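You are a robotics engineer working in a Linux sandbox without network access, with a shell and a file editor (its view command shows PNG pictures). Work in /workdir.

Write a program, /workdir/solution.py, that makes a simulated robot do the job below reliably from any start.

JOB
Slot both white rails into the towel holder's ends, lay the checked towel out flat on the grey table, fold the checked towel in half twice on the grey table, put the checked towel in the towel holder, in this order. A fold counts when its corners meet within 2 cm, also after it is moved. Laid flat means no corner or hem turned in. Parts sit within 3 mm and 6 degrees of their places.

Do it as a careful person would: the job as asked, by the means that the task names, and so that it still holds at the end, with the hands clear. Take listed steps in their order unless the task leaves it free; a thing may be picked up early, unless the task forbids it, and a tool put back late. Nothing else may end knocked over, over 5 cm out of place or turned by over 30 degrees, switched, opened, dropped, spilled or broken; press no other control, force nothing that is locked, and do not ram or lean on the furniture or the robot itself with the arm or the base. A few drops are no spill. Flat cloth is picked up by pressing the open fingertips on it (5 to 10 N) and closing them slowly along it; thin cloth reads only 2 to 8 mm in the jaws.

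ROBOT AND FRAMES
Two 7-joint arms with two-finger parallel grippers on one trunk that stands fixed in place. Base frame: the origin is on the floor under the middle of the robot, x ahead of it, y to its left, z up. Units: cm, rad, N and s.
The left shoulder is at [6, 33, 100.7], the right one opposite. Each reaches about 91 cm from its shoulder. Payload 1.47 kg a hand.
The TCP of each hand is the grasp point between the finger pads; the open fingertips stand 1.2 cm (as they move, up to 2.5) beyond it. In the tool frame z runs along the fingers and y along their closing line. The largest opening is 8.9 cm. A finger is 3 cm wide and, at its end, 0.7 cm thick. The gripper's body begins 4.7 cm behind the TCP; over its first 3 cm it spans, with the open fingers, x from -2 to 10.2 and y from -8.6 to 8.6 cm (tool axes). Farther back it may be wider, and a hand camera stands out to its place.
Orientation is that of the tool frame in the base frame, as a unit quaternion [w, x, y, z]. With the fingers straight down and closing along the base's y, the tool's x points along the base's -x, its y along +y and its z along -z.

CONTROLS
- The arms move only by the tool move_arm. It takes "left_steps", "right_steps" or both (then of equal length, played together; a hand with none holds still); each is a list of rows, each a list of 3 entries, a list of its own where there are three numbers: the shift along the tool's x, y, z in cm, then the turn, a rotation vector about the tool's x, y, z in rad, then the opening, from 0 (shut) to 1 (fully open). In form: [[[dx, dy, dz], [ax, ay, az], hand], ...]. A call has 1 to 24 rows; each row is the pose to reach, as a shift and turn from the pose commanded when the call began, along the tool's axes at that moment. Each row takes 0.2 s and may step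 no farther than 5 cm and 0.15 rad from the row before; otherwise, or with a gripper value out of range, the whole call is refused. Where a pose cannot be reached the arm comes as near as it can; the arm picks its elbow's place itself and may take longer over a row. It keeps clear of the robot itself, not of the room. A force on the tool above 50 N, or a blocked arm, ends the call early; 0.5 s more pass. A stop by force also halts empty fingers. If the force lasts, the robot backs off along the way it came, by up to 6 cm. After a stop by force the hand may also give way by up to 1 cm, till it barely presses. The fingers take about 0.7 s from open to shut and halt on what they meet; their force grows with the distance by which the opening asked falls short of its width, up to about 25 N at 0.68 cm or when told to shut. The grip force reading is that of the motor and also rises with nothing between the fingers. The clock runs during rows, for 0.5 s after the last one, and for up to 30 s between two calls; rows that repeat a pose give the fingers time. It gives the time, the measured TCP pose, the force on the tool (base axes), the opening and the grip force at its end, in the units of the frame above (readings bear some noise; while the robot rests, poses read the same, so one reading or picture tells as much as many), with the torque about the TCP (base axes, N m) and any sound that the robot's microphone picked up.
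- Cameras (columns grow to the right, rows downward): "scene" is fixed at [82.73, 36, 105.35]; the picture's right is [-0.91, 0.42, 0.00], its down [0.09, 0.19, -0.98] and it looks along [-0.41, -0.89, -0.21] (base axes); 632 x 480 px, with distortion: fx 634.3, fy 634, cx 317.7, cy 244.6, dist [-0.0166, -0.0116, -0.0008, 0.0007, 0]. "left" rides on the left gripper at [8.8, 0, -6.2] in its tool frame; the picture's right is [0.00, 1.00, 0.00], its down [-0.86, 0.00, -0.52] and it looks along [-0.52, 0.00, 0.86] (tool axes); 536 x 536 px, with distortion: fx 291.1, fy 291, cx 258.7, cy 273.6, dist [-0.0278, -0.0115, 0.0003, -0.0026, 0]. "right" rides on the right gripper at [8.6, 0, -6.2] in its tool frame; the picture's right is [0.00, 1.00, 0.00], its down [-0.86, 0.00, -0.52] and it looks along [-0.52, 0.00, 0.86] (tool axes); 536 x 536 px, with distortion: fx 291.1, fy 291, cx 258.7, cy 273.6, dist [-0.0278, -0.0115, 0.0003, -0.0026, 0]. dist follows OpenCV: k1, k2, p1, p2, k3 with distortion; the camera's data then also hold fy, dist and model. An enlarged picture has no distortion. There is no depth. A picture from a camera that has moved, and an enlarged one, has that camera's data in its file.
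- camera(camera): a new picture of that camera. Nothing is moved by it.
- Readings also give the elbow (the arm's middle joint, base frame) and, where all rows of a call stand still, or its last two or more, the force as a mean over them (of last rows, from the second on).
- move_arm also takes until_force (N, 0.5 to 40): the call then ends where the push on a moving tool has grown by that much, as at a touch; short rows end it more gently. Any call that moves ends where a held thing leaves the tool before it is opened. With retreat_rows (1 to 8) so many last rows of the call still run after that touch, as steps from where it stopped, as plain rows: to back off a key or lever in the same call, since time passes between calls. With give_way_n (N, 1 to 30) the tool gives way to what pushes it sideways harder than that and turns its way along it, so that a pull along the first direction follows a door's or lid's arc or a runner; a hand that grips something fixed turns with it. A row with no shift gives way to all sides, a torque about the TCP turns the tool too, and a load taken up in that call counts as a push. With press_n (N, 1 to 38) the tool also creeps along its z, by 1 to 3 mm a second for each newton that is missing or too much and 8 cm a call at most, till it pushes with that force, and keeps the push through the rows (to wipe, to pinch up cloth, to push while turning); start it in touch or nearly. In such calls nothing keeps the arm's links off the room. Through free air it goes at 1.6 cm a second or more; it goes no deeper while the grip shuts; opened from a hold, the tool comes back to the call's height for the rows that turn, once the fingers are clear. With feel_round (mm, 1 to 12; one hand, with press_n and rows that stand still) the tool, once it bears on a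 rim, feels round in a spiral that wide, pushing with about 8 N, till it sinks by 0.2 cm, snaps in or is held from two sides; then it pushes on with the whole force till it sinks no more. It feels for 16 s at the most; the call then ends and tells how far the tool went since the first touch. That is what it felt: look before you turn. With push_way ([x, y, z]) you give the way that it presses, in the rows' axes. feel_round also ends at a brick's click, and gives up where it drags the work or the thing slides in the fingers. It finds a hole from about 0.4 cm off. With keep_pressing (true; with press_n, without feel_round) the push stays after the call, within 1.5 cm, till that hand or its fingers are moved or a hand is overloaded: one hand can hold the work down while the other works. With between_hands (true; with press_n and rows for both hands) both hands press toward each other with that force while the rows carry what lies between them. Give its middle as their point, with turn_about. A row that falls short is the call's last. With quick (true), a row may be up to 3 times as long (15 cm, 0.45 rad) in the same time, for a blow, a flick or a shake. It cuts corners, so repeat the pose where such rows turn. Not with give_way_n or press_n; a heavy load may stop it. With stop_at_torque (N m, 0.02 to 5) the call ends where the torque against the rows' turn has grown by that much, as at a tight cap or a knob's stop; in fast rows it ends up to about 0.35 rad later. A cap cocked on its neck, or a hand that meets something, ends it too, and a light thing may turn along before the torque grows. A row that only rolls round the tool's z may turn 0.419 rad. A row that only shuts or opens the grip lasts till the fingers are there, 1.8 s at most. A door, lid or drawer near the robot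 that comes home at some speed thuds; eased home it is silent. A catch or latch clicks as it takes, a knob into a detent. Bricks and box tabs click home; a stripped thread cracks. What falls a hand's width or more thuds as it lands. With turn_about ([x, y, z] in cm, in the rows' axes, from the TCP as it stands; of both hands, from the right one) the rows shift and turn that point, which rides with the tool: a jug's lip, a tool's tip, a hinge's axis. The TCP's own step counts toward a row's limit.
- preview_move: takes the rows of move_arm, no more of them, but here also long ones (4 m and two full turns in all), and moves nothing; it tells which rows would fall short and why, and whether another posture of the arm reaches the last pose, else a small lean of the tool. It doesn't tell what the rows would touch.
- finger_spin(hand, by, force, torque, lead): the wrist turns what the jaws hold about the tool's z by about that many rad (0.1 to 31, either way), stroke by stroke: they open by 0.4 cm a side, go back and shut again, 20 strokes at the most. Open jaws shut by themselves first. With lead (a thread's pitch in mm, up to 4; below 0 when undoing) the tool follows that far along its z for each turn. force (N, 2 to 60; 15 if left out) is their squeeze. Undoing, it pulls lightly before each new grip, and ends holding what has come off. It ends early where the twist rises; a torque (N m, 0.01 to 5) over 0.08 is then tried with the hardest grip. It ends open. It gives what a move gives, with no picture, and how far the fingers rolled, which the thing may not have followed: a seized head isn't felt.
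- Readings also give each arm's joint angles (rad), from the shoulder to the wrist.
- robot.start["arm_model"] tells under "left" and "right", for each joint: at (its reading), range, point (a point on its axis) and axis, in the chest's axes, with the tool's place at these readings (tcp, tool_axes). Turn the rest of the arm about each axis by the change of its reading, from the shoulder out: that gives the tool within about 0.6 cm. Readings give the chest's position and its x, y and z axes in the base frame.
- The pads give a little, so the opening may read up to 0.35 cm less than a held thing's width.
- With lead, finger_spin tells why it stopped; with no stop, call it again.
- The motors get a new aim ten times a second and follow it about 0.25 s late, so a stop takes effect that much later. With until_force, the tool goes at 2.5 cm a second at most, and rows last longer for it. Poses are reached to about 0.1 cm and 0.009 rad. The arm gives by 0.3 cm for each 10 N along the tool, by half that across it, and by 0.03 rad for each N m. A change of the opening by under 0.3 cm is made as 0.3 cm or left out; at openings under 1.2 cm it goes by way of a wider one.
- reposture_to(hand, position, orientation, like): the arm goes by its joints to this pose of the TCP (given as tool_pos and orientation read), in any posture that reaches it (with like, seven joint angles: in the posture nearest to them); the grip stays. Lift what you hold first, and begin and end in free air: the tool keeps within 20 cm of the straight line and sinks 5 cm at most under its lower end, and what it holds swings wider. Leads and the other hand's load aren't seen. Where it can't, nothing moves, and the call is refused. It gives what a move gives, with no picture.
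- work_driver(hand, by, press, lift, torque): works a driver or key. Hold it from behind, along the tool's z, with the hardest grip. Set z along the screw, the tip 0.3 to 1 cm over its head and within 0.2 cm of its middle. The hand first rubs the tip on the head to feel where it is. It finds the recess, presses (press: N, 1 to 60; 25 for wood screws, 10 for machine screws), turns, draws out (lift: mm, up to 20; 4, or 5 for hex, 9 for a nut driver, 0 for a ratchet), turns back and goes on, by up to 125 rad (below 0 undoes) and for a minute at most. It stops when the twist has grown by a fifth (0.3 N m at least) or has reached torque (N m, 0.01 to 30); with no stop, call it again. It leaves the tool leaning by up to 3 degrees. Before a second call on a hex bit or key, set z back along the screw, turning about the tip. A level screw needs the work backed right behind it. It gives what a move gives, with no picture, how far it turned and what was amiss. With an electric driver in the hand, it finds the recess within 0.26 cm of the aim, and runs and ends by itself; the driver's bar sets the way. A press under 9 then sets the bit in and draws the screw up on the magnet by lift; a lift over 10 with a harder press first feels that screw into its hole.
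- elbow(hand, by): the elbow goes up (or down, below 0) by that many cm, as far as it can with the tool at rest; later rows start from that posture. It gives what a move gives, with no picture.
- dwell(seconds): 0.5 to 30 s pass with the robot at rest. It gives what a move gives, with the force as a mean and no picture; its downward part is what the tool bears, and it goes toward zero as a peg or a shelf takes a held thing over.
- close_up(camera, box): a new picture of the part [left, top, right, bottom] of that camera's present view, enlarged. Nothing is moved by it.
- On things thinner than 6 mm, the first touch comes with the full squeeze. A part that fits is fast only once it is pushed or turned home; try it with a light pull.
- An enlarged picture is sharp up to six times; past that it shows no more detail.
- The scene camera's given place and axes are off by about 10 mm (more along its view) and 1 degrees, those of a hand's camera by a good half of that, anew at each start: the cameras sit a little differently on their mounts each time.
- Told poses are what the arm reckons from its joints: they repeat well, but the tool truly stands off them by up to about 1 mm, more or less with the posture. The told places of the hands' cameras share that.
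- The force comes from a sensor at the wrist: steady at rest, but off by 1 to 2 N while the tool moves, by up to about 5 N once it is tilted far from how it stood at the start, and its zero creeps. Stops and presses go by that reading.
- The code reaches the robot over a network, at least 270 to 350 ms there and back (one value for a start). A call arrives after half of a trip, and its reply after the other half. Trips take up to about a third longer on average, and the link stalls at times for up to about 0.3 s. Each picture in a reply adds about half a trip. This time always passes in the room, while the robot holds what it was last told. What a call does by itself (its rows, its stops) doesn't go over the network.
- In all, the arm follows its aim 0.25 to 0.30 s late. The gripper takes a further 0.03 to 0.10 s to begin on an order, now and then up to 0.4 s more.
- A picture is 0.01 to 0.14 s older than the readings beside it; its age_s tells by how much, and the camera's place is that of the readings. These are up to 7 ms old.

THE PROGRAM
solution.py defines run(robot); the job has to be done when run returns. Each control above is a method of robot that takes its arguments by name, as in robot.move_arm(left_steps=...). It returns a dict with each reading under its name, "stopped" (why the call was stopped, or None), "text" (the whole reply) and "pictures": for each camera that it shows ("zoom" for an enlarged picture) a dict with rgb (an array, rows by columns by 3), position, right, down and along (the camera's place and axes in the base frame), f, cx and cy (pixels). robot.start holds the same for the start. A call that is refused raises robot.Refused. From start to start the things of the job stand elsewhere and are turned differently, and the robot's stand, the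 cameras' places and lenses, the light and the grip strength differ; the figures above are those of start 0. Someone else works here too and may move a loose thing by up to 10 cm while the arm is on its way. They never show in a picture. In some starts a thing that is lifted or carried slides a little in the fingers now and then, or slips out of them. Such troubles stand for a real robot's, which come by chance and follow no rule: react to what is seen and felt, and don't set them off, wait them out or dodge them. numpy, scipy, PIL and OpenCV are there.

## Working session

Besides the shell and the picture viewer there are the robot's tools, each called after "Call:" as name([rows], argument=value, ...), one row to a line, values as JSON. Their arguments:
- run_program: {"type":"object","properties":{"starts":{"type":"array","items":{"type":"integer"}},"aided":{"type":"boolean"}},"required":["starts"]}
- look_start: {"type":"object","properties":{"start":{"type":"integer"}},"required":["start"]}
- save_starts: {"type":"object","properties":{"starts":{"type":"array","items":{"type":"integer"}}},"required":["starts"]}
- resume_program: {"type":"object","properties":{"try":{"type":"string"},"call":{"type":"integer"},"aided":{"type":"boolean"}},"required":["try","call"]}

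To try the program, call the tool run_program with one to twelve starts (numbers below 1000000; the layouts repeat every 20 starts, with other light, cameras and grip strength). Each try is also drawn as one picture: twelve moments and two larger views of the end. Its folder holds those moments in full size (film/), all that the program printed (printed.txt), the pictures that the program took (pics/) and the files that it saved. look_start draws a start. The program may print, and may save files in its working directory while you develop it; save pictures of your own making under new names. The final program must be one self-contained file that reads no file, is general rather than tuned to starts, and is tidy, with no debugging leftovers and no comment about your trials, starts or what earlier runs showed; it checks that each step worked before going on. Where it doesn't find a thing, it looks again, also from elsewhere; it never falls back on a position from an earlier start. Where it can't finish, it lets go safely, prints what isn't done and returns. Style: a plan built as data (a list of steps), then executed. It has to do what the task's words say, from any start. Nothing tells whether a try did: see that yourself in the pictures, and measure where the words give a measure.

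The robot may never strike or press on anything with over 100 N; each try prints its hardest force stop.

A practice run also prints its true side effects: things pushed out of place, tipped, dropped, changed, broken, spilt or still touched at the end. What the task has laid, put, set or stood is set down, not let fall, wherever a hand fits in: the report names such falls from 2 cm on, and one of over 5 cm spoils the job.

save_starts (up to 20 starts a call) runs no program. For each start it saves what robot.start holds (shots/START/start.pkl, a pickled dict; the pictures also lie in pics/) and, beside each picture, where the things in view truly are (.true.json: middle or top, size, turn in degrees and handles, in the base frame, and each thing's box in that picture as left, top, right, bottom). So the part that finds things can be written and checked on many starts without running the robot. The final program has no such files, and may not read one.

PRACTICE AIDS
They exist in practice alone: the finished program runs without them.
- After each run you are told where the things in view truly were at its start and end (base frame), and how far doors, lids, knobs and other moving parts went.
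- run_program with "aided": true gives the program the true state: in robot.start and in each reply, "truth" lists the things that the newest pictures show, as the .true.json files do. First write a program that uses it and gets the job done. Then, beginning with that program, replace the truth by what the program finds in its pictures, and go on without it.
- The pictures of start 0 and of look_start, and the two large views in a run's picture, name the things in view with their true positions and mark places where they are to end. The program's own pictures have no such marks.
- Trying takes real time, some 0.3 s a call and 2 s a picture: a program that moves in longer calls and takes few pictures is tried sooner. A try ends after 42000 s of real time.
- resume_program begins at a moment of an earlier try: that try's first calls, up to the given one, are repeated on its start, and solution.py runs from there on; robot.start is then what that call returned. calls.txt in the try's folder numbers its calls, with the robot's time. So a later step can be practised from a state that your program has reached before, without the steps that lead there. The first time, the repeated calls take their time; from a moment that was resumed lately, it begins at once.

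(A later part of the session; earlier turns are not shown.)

```bash
cd /workdir; cat src/50_cloth.py; cat dev/log.py dev/h9.py dev/which.py dev/build.sh
```

```text
# ---------------------------------------------------------------- seeing the towel and the free table

TOWEL_LENGTH, TOWEL_WIDTH = 47.2, 33.2
CLOTH_Z = TABLE_Z + 0.2
OUTLINE_STEP = 0.15
TRUE_CORNER = 1.5


def is_yellow(tones):
    return (tones[..., 1] > 0.38) & (tones[..., 1] > 1.9 * tones[..., 0])


def fit_line(points):
    """A point on the line through the points, its direction from the first to the last, and their scatter."""
    middle = points.mean(0)
    _, spread, ways = np.linalg.svd(points - middle, full_matrices=False)
    return middle, ways[0] * math.copysign(1.0, ways[0] @ (points[-1] - points[0])), spread[1] / math.sqrt(len(points))


def crossing(one, other):
    """Where two lines, each a point and a direction, meet."""
    return one[0] + one[1] * ((other[0] - one[0]) @ left_of(other[1])) / (one[1] @ left_of(other[1]) + 1e-9)


@dataclass
class Corner:
    """A pointed place of the towel's outline; its edges lead anticlockwise and clockwise from the tip.

    The lower the flaw, the more it looks like a true corner that lies flat.
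    """
    tip: np.ndarray
    edges: np.ndarray
    flaw: float

    @property
    def inward(self):
        return unit(self.edges.sum(0))


class Cloth:
    """The towel as one picture shows it, taken to lie at height z."""

    def __init__(self, view, near, z=CLOTH_Z):
        self.chart = chart = Chart(near, 42, 0.14)
        self.tones, seen = chart.draw(view, z)
        self.yellow = is_yellow(self.tones) & seen
        warmth = ndimage.gaussian_filter(self.tones[..., 0] + self.tones[..., 1], 0.7)
        striped = (warmth > 0.13) & (self.tones[..., 0] < 0.18) & chart.grown(self.yellow, 1.2) & seen
        mask = (striped | self.yellow) & (warmth > cv2.dilate(warmth, chart.disc(0.3)) / 2)
        patches = chart.patches(chart.tidy(mask, 0.55, 0.15), 25)
        if not patches:
            raise Trouble("the towel is not in sight")
        self.mask = ndimage.binary_fill_holes(patches[0])
        self.area = self.mask.sum() * chart.cell**2
        self.centre = chart.points[self.mask].mean(0)
        self.unseen = chart.grown(~seen, 0.8)
        self.whole = not (self.mask & self.unseen).any()
        self.outline = self._trace()

    def _trace(self):
        """Evenly spaced points round the towel, anticlockwise."""
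        contour = max(cv2.findContours(self.mask.astype(np.uint8), cv2.RETR_EXTERNAL, cv2.CHAIN_APPROX_NONE)[0], key=len)
        points = ndimage.gaussian_filter1d(self.chart.place(contour[:, 0]), 1.2, axis=0, mode="wrap")
        if cv2.contourArea(points.astype(np.float32), oriented=True) < 0:
            points = points[::-1]
        run = np.concatenate([[0], np.cumsum(np.linalg.norm(np.diff(points, axis=0), axis=1))])
        return np.stack([np.interp(np.arange(0, run[-1], OUTLINE_STEP), run, column) for column in points.T], axis=1)

    def at(self, layer, points):
        column, row = np.moveaxis(np.clip(self.chart.pixel(points).round().astype(int), 0, self.chart.size - 1), -1, 0)
        return layer[row, column]

    def corners(self):
        """The pointed places of the outline, the most corner-like first."""
        span = round(2.5 / OUTLINE_STEP)
        before, after = self.outline - np.roll(self.outline, span, 0), np.roll(self.outline, -span, 0) - self.outline
        turns = np.arctan2(before[:, 0] * after[:, 1] - before[:, 1] * after[:, 0], (before * after).sum(1))
        peaks = np.flatnonzero((turns > 0.7) & (turns == ndimage.maximum_filter1d(turns, 2 * span, mode="wrap")))
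        return sorted((self._corner(k) for k in peaks if not self.at(self.unseen, self.outline[k])),
                      key=lambda corner: corner.flaw)

    def _corner(self, index):
        """A true corner is square and sharp, and holds one plain, evenly lit check with a stripe on each side."""
        steps = np.arange(round(0.7 / OUTLINE_STEP), round(5.5 / OUTLINE_STEP))
        lines = [fit_line(self.outline.take(index + side * steps, axis=0, mode="wrap")) for side in (1, -1)]
        edges, tip = np.array([line[1] for line in lines]), self.outline[index]
        bluntness = np.linalg.norm(crossing(*lines) - tip)
        if bluntness < 1.2:
            tip = crossing(*lines)
        grid = tip + np.moveaxis(np.meshgrid(*[np.arange(1.2, 6.7, 0.2)] * 2, indexing="ij"), 0, -1) @ edges
        yellow, light = self.at(self.yellow, grid), self.at(self.tones[..., 2], grid)
        flaws = [abs(edges[0] @ edges[1]) / 0.4, max(line[2] for line in lines) / 0.3, bluntness / 1.5,
                 (1 - yellow[:12, :12].mean()) / 0.2, light[:12, :12].std() / 0.15,
                 yellow[12:, :12].mean(1).min(), yellow[:12, 12:].mean(0).min()]
        return Corner(tip, edges, float(np.linalg.norm(flaws)))

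    def tip_toward(self, way):
        """The most corner-like place at the end of the towel that reaches farthest this way."""
        tip = self.outline[np.argmax(self.outline @ way)]
        for corner in self.corners():
            if (tip - corner.tip) @ way < (6 if corner.flaw < TRUE_CORNER else 1.5):
                return corner
        around = self.chart.points[self.mask]
        inward = angle_of(around[np.linalg.norm(around - tip, axis=1) < 6].mean(0) - tip)
        return Corner(tip, np.array([heading(inward - PI / 4), heading(inward + PI / 4)]), 3.0)

    def side_line(self, start, way, length):
        """The line that fits the outline beside a stretch from start along way, and how far the outline covers that."""
        offsets = self.outline - start
        along = offsets @ way
        near = np.flatnonzero((along > 1) & (along < length) & (abs(offsets @ left_of(way)) < 0.7 + 0.12 * along))
        if len(near) < 10:
            return (start, way, math.inf), 0.0
        return fit_line(self.outline[near[np.argsort(along[near])]]), len(near) * OUTLINE_STEP

    def hem_toward(self, way):
        """The middle of a hem that lies open this way, facing outward, or None. One of its corners may be turned in."""
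        for corner, side in itertools.product(self.corners(), (1, -1)):
            along = corner.edges[0 if side > 0 else 1]
            if corner.flaw > TRUE_CORNER or side * left_of(along) @ way > -0.75:
                continue
            (point, along, scatter), covered = self.side_line(corner.tip, along, TOWEL_WIDTH - 6)
            outward = -side * left_of(along)
            start = point + along * ((corner.tip - point) @ along)
            band = self.outline[abs((self.outline - start) @ outward + 4) < 4] - start
            width = (band @ along).max()
            log("hem?", corner.tip, corner.flaw, scatter, covered, width)
            if scatter < 0.45 and covered > TOWEL_WIDTH - 12 and -2.6 < width - TOWEL_WIDTH < 1.5:
                return Spot(start + along * TOWEL_WIDTH / 2, angle_of(outward))
        return None

    def gap_to(self, point):
        return np.linalg.norm(self.outline - point, axis=1).min()

    def quadrangle(self):
        """The corners of the four-sided figure that fits the outline, anticlockwise from the start of a long side.

        Also gives how far the outline strays from that figure.
        """
        corners = rectangle(*self.chart.box_round(self.mask))
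        for _ in range(3):
            lines = []
            for start, end in zip(corners, np.roll(corners, -1, 0)):
                along = (self.outline - start) @ unit(end - start)
                aside = abs((self.outline - start) @ left_of(unit(end - start)))
                near = (along > 1.5) & (along < np.linalg.norm(end - start) - 1.5) & (aside < 4)
                if near.sum() < 10:
                    return corners, math.inf
                lines.append(fit_line(self.outline[near]))
            corners = np.array([crossing(lines[k - 1], lines[k]) for k in range(4)])
        border = np.concatenate([np.linspace(start, end, 40) for start, end in zip(corners, np.roll(corners, -1, 0))])
        gaps = np.linalg.norm(border[:, None] - self.outline, axis=2)
        return corners, max(gaps.min(1).max(), gaps.min(0).max() - 0.3)


@dataclass
class Spot:
    """A place on the table with a direction that counts as ahead."""
    centre: np.ndarray
    angle: float

    def at(self, ahead, left=0.0):
        return self.centre + ahead * heading(self.angle) + left * left_of(heading(self.angle))

    def moved(self, ahead, left=0.0):
        return Spot(self.at(ahead, left), self.angle)

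    def locate(self, point):
        """How far ahead and to the left a point lies."""
        offset = np.asarray(point)[:2] - self.centre
        return offset @ heading(self.angle), offset @ left_of(heading(self.angle))

    def border(self, behind, ahead, right, left):
        corners = [self.at(-behind, -right), self.at(ahead, -right), self.at(ahead, left), self.at(-behind, left)]
        return np.concatenate([np.linspace(corners[k - 1], corners[k], 24) for k in range(4)])


class Table:
    """Where the table top is free, as far as it has been seen."""

    def __init__(self, views, near, holder):
        self.chart = chart = Chart(near, 52, 0.5)
        seen_at_all, taken = np.zeros((2, chart.size, chart.size), bool)
        edges = []
        for view in views:
            tones, seen = chart.draw(view)
            towel = chart.grown(chart.tidy(is_yellow(tones) & seen, 1.0, 0.5), 2.0)
            taken |= seen & ~towel & (np.linalg.norm(tones[..., :2], axis=-1) > 0.17)
            seen_at_all |= seen
            edges += self._edges(tones, seen & ~towel, near)
        if not edges:
            raise Trouble("the table's edge is not in sight")
        self.edge = max(edges)
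        taken = chart.tidy(taken, 1.0, 1.0) | ~seen_at_all
        box = chart.fill(rectangle(holder.centre, holder.angle, *HOLDER_SIZE[:2]))
        brink = chart.points[..., 0] < self.edge
        tall = taken & seen_at_all & ~chart.grown(box, 6) & ~chart.grown(brink, 2)
        self._to = {"anything": self._distances(taken | box | brink), "low things": self._distances(tall | box),
                    "tall things": self._distances(tall)}

    def _edges(self, tones, seen, near):
        """The x of every long, sharp step between the robot and the given place; the last is the table's edge."""
        steps = np.linalg.norm(tones[3:] - tones[:-3], axis=-1)
        steps = ndimage.maximum_filter1d(steps, 3, axis=0)
        usable = seen[3:] & seen[:-3] & (abs(self.chart.points[3:, :, 1] - near[1]) < 22)
        return [x for x, row, use in zip(self.chart.points[:, 0, 0], steps, usable)
                if x < near[0] - 10 and use.sum() > 50 and np.percentile(row[use], 35) > 0.12]

    def _distances(self, taken):
        return self.chart.cell * (ndimage.distance_transform_edt(~taken) - ndimage.distance_transform_edt(taken))

    def room(self, points, to="anything"):
        """How far the points are from things on the table; "anything" takes in the table's edge."""
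        column, row = np.moveaxis(np.clip(self.chart.pixel(points).round().astype(int), 0, self.chart.size - 1), -1, 0)
        return self._to[to][row, column]

    def spots(self, turns, zones, spans):
        """Places for a piece of work, the best first, each well apart from the ones before.

        turns is the range of their direction, against the mean direction of the two arms. Each zone names what
        to keep clear of, by how much, and how far the work extends behind, ahead, to the right and to the left.
        Each span names a point of the robot, a point ahead and to the left of the spot, and a range of distances.
        """
        centres = self.chart.points[::2, ::2].reshape(-1, 2)
        centres = centres[self.room(centres) > 8]
        natural = np.mean([np.arctan2(*(centres - SHOULDER[hand][:2]).T[::-1]) for hand in HANDS], axis=0)
        angles, costs = np.radians(np.arange(-60, 61, 4)), []
        for angle in angles:
            spot = Spot(np.zeros(2), angle)
            cost = 150 * excess(angle - natural, *turns)**2 + 3 * (angle - natural - np.mean(turns))**2
            for to, wanted, extent in zones:
                cost += 40 * np.maximum(1 - self.room(centres[:, None] + spot.border(*extent), to).min(1) / wanted, 0)**2
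            for anchor, point, least, most in spans:
                cost += excess(np.linalg.norm(centres + spot.at(*point) - anchor[:2], axis=1), least, most)**2 / 6
            costs.append(cost)
        costs = np.array(costs)
        for _ in range(12):
            k, j = np.unravel_index(costs.argmin(), costs.shape)
            log("spot", centres[j], math.degrees(angles[k]), float(costs[k, j]), [float(self.room(Spot(centres[j], angles[k]).border(*extent), to).min()) for to, _, extent in zones], np.array([np.linalg.norm(Spot(centres[j], angles[k]).at(*point) - anchor[:2]) for anchor, point, _, _ in spans]).round())
            yield Spot(centres[j], angles[k])
            costs[np.hypot(30 * (angles[:, None] - angles[k]), np.linalg.norm(centres - centres[j], axis=1)) < 4] = np.inf




import pickle
LOG = open('log.txt', 'w')
np.set_printoptions(precision=2, suppress=True, linewidth=250, legacy='1.25')
def _r(a): return round(a, 2) if isinstance(a, float) else [_r(b) for b in a] if isinstance(a, (list, tuple)) else a
def log(*a):
    if a and a[0] is not None: print(*map(_r, a), file=LOG, flush=True)
_N = [0]
_KINDS = (View, Body, Spot, Table, Chart, Corner)
def _plain(o):
    if isinstance(o, (list, tuple)): return [_plain(b) for b in o]
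    if isinstance(o, _KINDS): return dict({k: _plain(v) for k, v in o.__dict__.items()}, _class=type(o).__name__)
    return o
def _unplain(o):
    if isinstance(o, list): return [_unplain(b) for b in o]
    if isinstance(o, dict) and '_class' in o:
        x = object.__new__(globals()[o['_class']]); x.__dict__.update({k: _unplain(v) for k, v in o.items() if k != '_class'}); return x
    return o
def dump(name, o):
    _N[0] += 1; pickle.dump(_plain(o), open(f'dump_{_N[0]:02d}_{name}.pkl', 'wb'))
_ARMS = []
_STATE = ['mount', 'holder', 'held', 'filled', 'table', 'lane', 'where', 'tail', 'strung_out', 'trail', 'landing', 'packet', 'crease', 'half', 'flap', 'turns', 'way']
def keep(*things): _ARMS[:] = things
def begin(step):
    t = _ARMS[0].readings['t']
    log('STEP', step.name, t)
    pickle.dump([{k: _plain(v) for k, v in x.__dict__.items() if k in _STATE} for x in _ARMS[1:]], open(f'state_{t:06.1f}.pkl', 'wb'))
def restore(state):
    for x, d in zip(_ARMS[1:], state): x.__dict__.update({k: _unplain(v) for k, v in d.items()})
def truth(cam='right'):
    r = _ARMS[0].call('camera', camera=cam) if cam == 'scene' else _ARMS[0].readings
    t = [t for t in r.get('truth', []) if t['name'] == 'checked towel']
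    if t:
        C = np.array(t[0]['own_corners'])
        log('   TRUTH', (C - [*C.mean(0)[:2], 74]).round(1).tolist(), C.mean(0)[:2], t[0]['lies_open'], t[0]['top_z'], 'pairs', np.array([np.linalg.norm(C[i] - C[j]) for i, j in ((0, 3), (1, 2), (0, 1), (3, 2), (0, 2), (1, 3))]).round(1))
        return C
_SCENE = []
def peek(point, w=60, tag=''):
    arms = _ARMS[0]
    if not _SCENE: _SCENE.append(View(arms.call('camera', camera='scene')['pictures']['scene'], np.zeros(6)))
    u, v = _SCENE[0].project(np.asarray(point, float)[None])[0]
    u, v = np.clip(u, w, 631 - w), np.clip(v, w * .75, 479 - w * .75)
    r = arms.call('close_up', camera='scene', box=[int(u - w), int(v - w * .75), int(u + w), int(v + w * .75)])
    log('peek', tag, r.get('t', arms.readings['t']))
_begin = begin
def begin(step):
    if _ARMS[0].readings['t'] > CAP and ('a corner' in step.name or 'rail' in step.name): raise SystemError('time')
    _begin(step)
CAP = 480
def run(robot):
    k = layout(robot)
    TRY.update(fling=int(k in (0, 3, 8, 10, 13, 18)))
    log('VARIANT', k, TRY)
    arms = Arms(robot)
    plan = make_plan(arms)
    plan = [replace(s, tries=1) if 'fold' in s.name or 'new middle' in s.name or 'the holder' in s.name else s for s in plan]
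    try: print([s.name for s in execute(plan)])
    except SystemError: print('time cap')
LAYOUTS = {0: [51.0, -52.3], 1: [42.1, -55.4], 2: [44.4, -49.7], 3: [49.5, -47.7], 4: [43.1, -46.6], 5: [48.4, -42.4], 6: [47.6, -45.7], 7: [59.2, -48.1], 8: [55.4, -29.6], 9: [41.6, -49.0], 10: [56.8, -55.3], 11: [55.1, -57.5], 12: [48.4, -33.4], 13: [47.0, -60.3], 14: [48.7, -38.6], 15: [56.2, -51.6], 16: [44.7, -53.3], 17: [52.0, -41.1], 18: [50.9, -49.9], 19: [47.1, -39.7]}
def layout(robot):
    h = [t for t in robot.start['truth'] if t['name'] == 'towel holder' and 'centre' in t][0]['centre'][:2]
    return min(LAYOUTS, key=lambda k: math.dist(LAYOUTS[k], h))
#!/bin/bash
# build.sh [dev files appended] | final
cd /workdir
if [ "$1" == final ]; then cat src/*.py | grep -v -E '^\s*(log|dump|truth)\(' > solution.py; else cat src/*.py dev/log.py $@ > solution.py; fi
python3 -c "import ast;ast.parse(open('solution.py').read())"; date
```

```bash
cd /workdir; cat src/30_holder.py
```

```text
# ---------------------------------------------------------------- seeing the holder and the rails

HOLDER_SIZE = np.array([34.0, 23.0, 5.0])
BOARD = 0.8
FLOOR_Z, RIM_Z = TABLE_Z + BOARD, TABLE_Z + HOLDER_SIZE[2]
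SLOT_OFFSET, SLOT_WIDTH, RIB = 15.6, 1.8, 0.4
RAIL_SIZE, RAIL_ROUNDING = np.array([21.2, 1.4, 4.2]), 0.13
MOUNT_SPREAD = np.array([0.01, 0.01, 0.01, 0.5, 0.5, 0.8])
BOX_EDGES = [(a, a | bit) for a in range(8) for bit in (1, 2, 4) if not a & bit]
BOX_CORNERS = np.array([[(k >> axis & 1) - 0.5 for axis in range(3)] for k in range(8)])


FIXED = (0.0,) * 6
ON_TABLE = (1.0, 1.0, 0.0, 0.0, 0.0, 0.1)
CLOSE_BY = (0.5, 0.5, 0.2, 0.003, 0.003, 0.02)
IN_JAWS = (1.0, 0.2, 0.5, 0.0, 0.05, 0.0)
FALLEN = (1.0, 1.0, 1.0, 0.03, 0.1, 0.1)


@dataclass
class Body:
    """A rigid thing made of boxes, each a middle and a size in the thing's own axes.

    The thing reaches by rounding beyond its boxes. play tells how freely it may be shifted along and
    turned about its axes to fit a picture.
    """
    boxes: list
    white: bool
    centre: np.ndarray
    axes: np.ndarray
    rounding: float = 0.0
    play: tuple = ON_TABLE

    @property
    def angle(self):
        return angle_of(self.axes[:, 0])

    def moved(self, change):
        return replace(self, centre=self.to_world(change[:3]),
                       axes=self.axes @ Rotation.from_rotvec(change[3:]).as_matrix())

    def to_world(self, local):
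        return self.centre + np.asarray(local) @ self.axes.T

    def to_local(self, points):
        return (np.asarray(points) - self.centre) @ self.axes

    def depth(self, origin, rays):
        """How far along each ray the thing is met, or infinity."""
        start, rays = self.to_local(origin), rays @ self.axes + 1e-12
        nearest = np.full(len(rays), np.inf)
        for middle, size in self.boxes:
            one, other = (middle - size / 2 - start) / rays, (middle + size / 2 - start) / rays
            enter, leave = np.minimum(one, other).max(1), np.maximum(one, other).min(1)
            nearest = np.where((enter < leave) & (enter > 0), np.minimum(nearest, enter), nearest)
        return nearest

    def edge_points(self, spacing):
        """Points along the edges and the edges' directions there, in the thing's own axes."""
        points, ways = [], []
        for middle, size in self.boxes:
            corners = middle + BOX_CORNERS * size
            for a, b in BOX_EDGES:
                span = corners[b] - corners[a]
                count = max(5, int(np.linalg.norm(span) / spacing))
                points.append(corners[a] + span * np.linspace(0, 1, count + 2)[1:-1, None])
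                ways.append(np.tile(unit(span), (count, 1)))
        return np.concatenate(points), np.concatenate(ways)


def level_axes(angle):
    return Rotation.from_euler("z", angle).as_matrix()


def holder_at(centre, angle):
    length, width, height = HOLDER_SIZE
    boxes = [([0, 0, BOARD / 2], [length, width, BOARD])]
    for side in (1, -1):
        boxes.append(([0, side * (width - BOARD) / 2, height / 2], [length, BOARD, height]))
        for end in (1, -1):
            boxes.append(([end * (SLOT_OFFSET + (SLOT_WIDTH + RIB) / 2), side * (width - 3 * BOARD) / 2, height / 2],
                          [RIB, BOARD, height]))
    return Body(list(np.array(boxes, float)), False, at_height(centre, TABLE_Z), level_axes(angle))


def rail_at(centre, angle, ground=FLOOR_Z):
    return Body([(np.zeros(3), RAIL_SIZE - 2 * RAIL_ROUNDING)], True, at_height(centre, ground + RAIL_SIZE[2] / 2),
                level_axes(angle), RAIL_ROUNDING)


def rail_in_slot(holder, end):
    return rail_at(holder.to_world([end * SLOT_OFFSET, 0, 0]), holder.angle + PI / 2)


def is_wood(tones):
    red, yellow = tones[..., 0], tones[..., 1]
    return (red > 0.12) & (yellow > 0.05) & (yellow < 1.6 * red)


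def spot_holder(view, near):
    """A rough pose of the holder, or None."""
    chart = Chart(near, 50, 0.4)
    tones, seen = chart.draw(view, TABLE_Z + 2.5)
    wood = ndimage.binary_fill_holes(chart.tidy(chart.tidy(is_wood(tones) & seen, 0.4, 0.8), 2.8, 0.4))
    patches = chart.patches(chart.tidy(wood, 0.4, 3.0), 150)
    return holder_at(*chart.box_round(patches[0])[:2]) if patches else None


def locate_holder(view, rough):
    """The holder fitted to a picture, and the share of its outline found.

    A slotted rail hides the end of the floor, so the lengthwise place is first taken from the walls' tops.
    """
    holder = fit_bodies([view], [rough], view.mount, reaches=(16, 8))[0][0]
    along = np.arange(-22, 22.01, 0.1)
    tops = [[(x, side * (HOLDER_SIZE[1] - BOARD) / 2, HOLDER_SIZE[2]) for x in along] for side in (1, -1)]
    tones, seen = view.tones(holder.to_world(tops))
    wooden = np.where(seen, np.clip(tones[..., 0] / 0.1 - 1, -1, 1), 0).sum(0)
    shift = max(np.arange(-3.5, 3.51, 0.1), key=lambda x: wooden[abs(along - x) < HOLDER_SIZE[0] / 2].sum())
    bodies, _, shares = fit_bodies([view], [holder.moved([shift, 0, 0, 0, 0, 0])], view.mount, reaches=(4, 2, 2))
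    return bodies[0], shares[0]


def is_seated(view, holder, end):
    """Whether a rail is down in this slot: its inner face shows pale, and its outline is in place."""
    home = rail_in_slot(holder, end)
    face = np.array([[(along, end * RAIL_SIZE[1] / 2, up) for along in range(-9, 10)] for up in (-1.2, 0, 1.2)])
    floor = [[(x, y, BOARD) for x in range(-14, 15, 2)] for y in range(-9, 10, 2)]
    face_hue, floor_hue = (paleness(view.colours(view.project(points)))
                           for points in (home.to_world(face), holder.to_world(floor)))
    covered = np.mean(face_hue > np.percentile(floor_hue, 30) + 0.07)
    bodies, _, shares = fit_bodies([view], [home, replace(holder, play=FIXED)], view.mount, reaches=(4, 2))
    log("  end", end, covered, np.median(face_hue), np.percentile(floor_hue, 30), shares[0], home.to_local(bodies[0].centre), math.degrees(bodies[0].angle - home.angle))
    return (covered > 0.3 and shares[0] > 0.55 and np.linalg.norm(bodies[0].centre - home.centre) < 0.4 and
            abs(nearest_turn(bodies[0].angle - home.angle, 0)) < 0.025)


def spot_rails(view, holder, filled=()):
    """Rough poses of the loose rails in and about the holder: bright bars, sought in every direction."""
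    chart = Chart(holder.centre, 34, 0.25)
    tones, seen = chart.draw(view, FLOOR_Z + RAIL_SIZE[2] - 0.5)
    blue = tones[..., 2] - tones[..., 1]
    wood = is_wood(tones) & seen
    if not wood.any():
        return []
    inside = chart.fill(rectangle(holder.centre, holder.angle, HOLDER_SIZE[0] + 6, HOLDER_SIZE[1]))
    levels = [min(np.median(blue[wood]), -0.2), 0.0, max(np.percentile(blue[inside & seen], 98), 0.2)]
    white = np.where(seen, np.interp(blue, levels, [0, 0.55, 1]), 0.55).astype(np.float32)
    for end in filled:
        inside &= ~chart.fill(rectangle(rail_in_slot(holder, end).centre, holder.angle, 5, HOLDER_SIZE[1]))
    stencil = Chart((0, 0), 13, chart.cell)
    shapes = list(itertools.product(holder.angle + np.radians(np.arange(0, 180, 3)), RAIL_SIZE[1:]))
    scores = []
    for angle, width in shapes:
        bar = stencil.fill(rectangle((0, 0), angle, RAIL_SIZE[0], width))
        tips = stencil.fill(rectangle((0, 0), angle, RAIL_SIZE[0] + 2, width)) & ~bar
        flanks = [stencil.fill(rectangle(side * (width / 2 + 1.4) * left_of(heading(angle)), angle, RAIL_SIZE[0], 1.4))
                  for side in (1, -1)]
        bar, tips, *flanks = (cv2.filter2D(white, -1, np.float32(part / part.sum())) for part in [bar, tips] + flanks)
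        scores.append((bar - 0.85 * np.maximum(*flanks) - 0.15 * np.minimum(*flanks) - 0.1 * tips) * inside)
    scores, rails = np.array(scores), []
    while len(rails) + len(filled) < 2 and scores.max() > 0.2:
        k, row, column = np.unravel_index(scores.argmax(), scores.shape)
        log("  spotted", float(scores.max()), shapes[k][1])
        rails.append(rail_at(chart.points[row, column], shapes[k][0]))
        scores[:, chart.fill(rectangle(rails[-1].centre, shapes[k][0], 2 * RAIL_SIZE[0], 5.0))] = 0
    return rails


def resting_poses(view, rough):
    """How a rail spotted in this picture may rest: on edge or on its side, each end on the floor or propped up."""
    lens = view.pose()[0]
    rays = rough.to_world(RAIL_SIZE * [[0.5, 0, 0.4], [-0.5, 0, 0.4]]) - lens
    for roll, height in ((0.0, RAIL_SIZE[2]), (-PI / 2, RAIL_SIZE[1])):
        for props in ((0, 0), (0, 4.2), (4.2, 0), (0, 2), (2, 0), (4.2, 4.2)):
            tops = lens + rays * ((FLOOR_Z + height + np.array(props) - lens[2]) / rays[:, 2])[:, None]
            along = unit(tops[0] - tops[1])
            axes = level_axes(angle_of(along)) @ Rotation.from_euler("xy", [roll, -math.asin(along[2])]).as_matrix()
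            yield replace(rough, centre=tops.mean(0) - [0, 0, height / 2], axes=axes, play=FALLEN)


def locate_rail(views, rough, others):
    """The pose of a loose rail that fits the pictures best, and the share of its outline found."""
    best, best_share = None, 0.0
    for guess in resting_poses(views[0], rough):
        bodies, _, shares = fit_bodies(views, [guess] + others, views[0].mount, reaches=(14, 7, 3, 2))
        log("  guess", shares[0], others[-1].to_local(bodies[0].centre), bodies[0].axes[2])
        if shares[0] > best_share:
            best, best_share = bodies[0], shares[0]
        if best_share > 0.85:
            break
    return best, best_share


def paleness(colours, black=30):
    """High for white and grey, low for wood and for what is darker than black."""
    return colours[..., 2] / (colours[..., 0] + black)


def find_steps(colours, by_hue, black):
    """Where each row of colours steps from dark or wooden to pale, and whether it does."""
    if by_hue:
        profiles = 200 * paleness(ndimage.gaussian_filter1d(colours, 3.0, axis=1), black)
    else:
        change = colours[:, -6:].mean(1) - colours[:, :6].mean(1)
        profiles = np.einsum("ijk,ik->ij", colours, change) / (np.linalg.norm(change, axis=1, keepdims=True) + 1)
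        profiles *= (paleness(colours[:, -6:].mean(1), black) > paleness(colours[:, :6].mean(1), black) + 0.06)[:, None]
    slopes = ndimage.gaussian_filter1d(profiles, 3.0, order=1)
    peaks = slopes[:, 8:-8].argmax(1) + 8
    before, top, after = (slopes[np.arange(len(peaks)), peaks + k] for k in (-1, 0, 1))
    return (peaks + 0.5 * (before - after) / np.minimum(before - 2 * top + after, -1e-6),
            (top > 0.8) & (top >= before) & (top >= after))


def match_edges(view, mount, bodies, reach):
    """Finds, within reach pixels of where the bodies' outlines should be, where they are in the picture.

    Gives for each body its outline points (own axes), the pixels found, the outline's normals there,
    and the number of points that were sought.
    """
    place, _ = view.pose(mount)
    offsets = np.arange(-reach - 2, reach + 2.01, 0.25)
    matches = []
    for body in bodies:
        local, ways = body.edge_points(0.6)
        points, ways = body.to_world(local), ways @ body.axes.T
        rays = points - place
        aside = np.cross(rays, ways)
        aside *= (np.linalg.norm(rays, axis=1) / view.focal[0] / (np.linalg.norm(aside, axis=1) + 1e-9))[:, None]

        def pale_at(shift):
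            depths = np.array([other.depth(place, rays + shift * aside) for other in bodies])
            whites = np.array([other.white for other in bodies])[depths.argmin(0)]
            return np.where(np.isinf(depths.min(0)), 1.0, whites)

        rise = pale_at(0.05) - pale_at(-0.05)
        hidden = np.min([other.depth(place, rays) for other in bodies], axis=0) < 0.999
        pixels = view.project(points, mount)
        usable = (rise != 0) & (rise == pale_at(2.5) - pale_at(-2.5)) & ~hidden & view.clear(pixels)
        if not usable.any():
            matches.append((local[:0], pixels[:0], pixels[:0], 0))
            continue
        tangents = view.project(points + 0.1 * ways, mount) - pixels
        normals = tangents[:, ::-1] * [-1, 1] / (np.linalg.norm(tangents, axis=1, keepdims=True) + 1e-9)
        normals *= np.sign(np.sum(normals * (view.project(points + aside, mount) - pixels), 1) * rise)[:, None]
        local, pixels, normals = local[usable], pixels[usable], normals[usable]
        rim = view.project(points + body.rounding * aside / np.linalg.norm(aside, axis=1, keepdims=True), mount)
        bulge = abs(np.sum((rim[usable] - pixels) * normals, 1))
        lines = pixels[:, None] + (offsets - bulge[:, None])[..., None] * normals[:, None]
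        shifts, good = find_steps(view.colours(lines), reach > 2, 30 if body.white else 3)
        matches.append((local[good], (pixels + (offsets[0] + 0.25 * shifts[:, None]) * normals)[good], normals[good], len(local)))
    return matches


def fit_bodies(views, bodies, mount, calibrate=False, reaches=(8, 4, 2, 2)):
    """Shifts and turns the bodies on the table till their outlines fit the pictures.

    With calibrate, the camera's mount is fitted too. Gives the bodies, the mount, and for each body the
    share of its outline that was found in its place.
    """
    scale = np.concatenate([body.play for body in bodies] + [MOUNT_SPREAD * calibrate])
    free = scale > 0
    for reach in reaches:
        matches = [match_edges(view, mount, bodies, reach) for view in views]

        def unpack(values):
            changes = np.zeros(len(scale))
            changes[free] = values * scale[free]
            return [body.moved(change) for body, change in zip(bodies, changes.reshape(-1, 6))], mount + changes[-6:]

        def misses(values):
            moved, trial = unpack(values)
            return [np.concatenate([np.sum((view.project(body.to_world(found[k][0]), trial) - found[k][1]) *
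                                           found[k][2], 1) for view, found in zip(views, matches)])
                    for k, body in enumerate(moved)]

        def cost(values):
            miss = np.concatenate(misses(values))
            return np.concatenate([miss / (1 + (8 * miss / reach)**2)**0.25, 0.2 * reach * values,
                                   math.sqrt(2 * reach) * unpack(values)[1] / MOUNT_SPREAD])

        values = optimize.least_squares(cost, np.zeros(free.sum()), max_nfev=20).x
        shares = [np.sum(abs(miss) < 1.4) / max(12, sum(found[k][3] for found in matches))
                  for k, miss in enumerate(misses(values))]
        bodies, mount = unpack(values)
    return bodies, mount, shares
```

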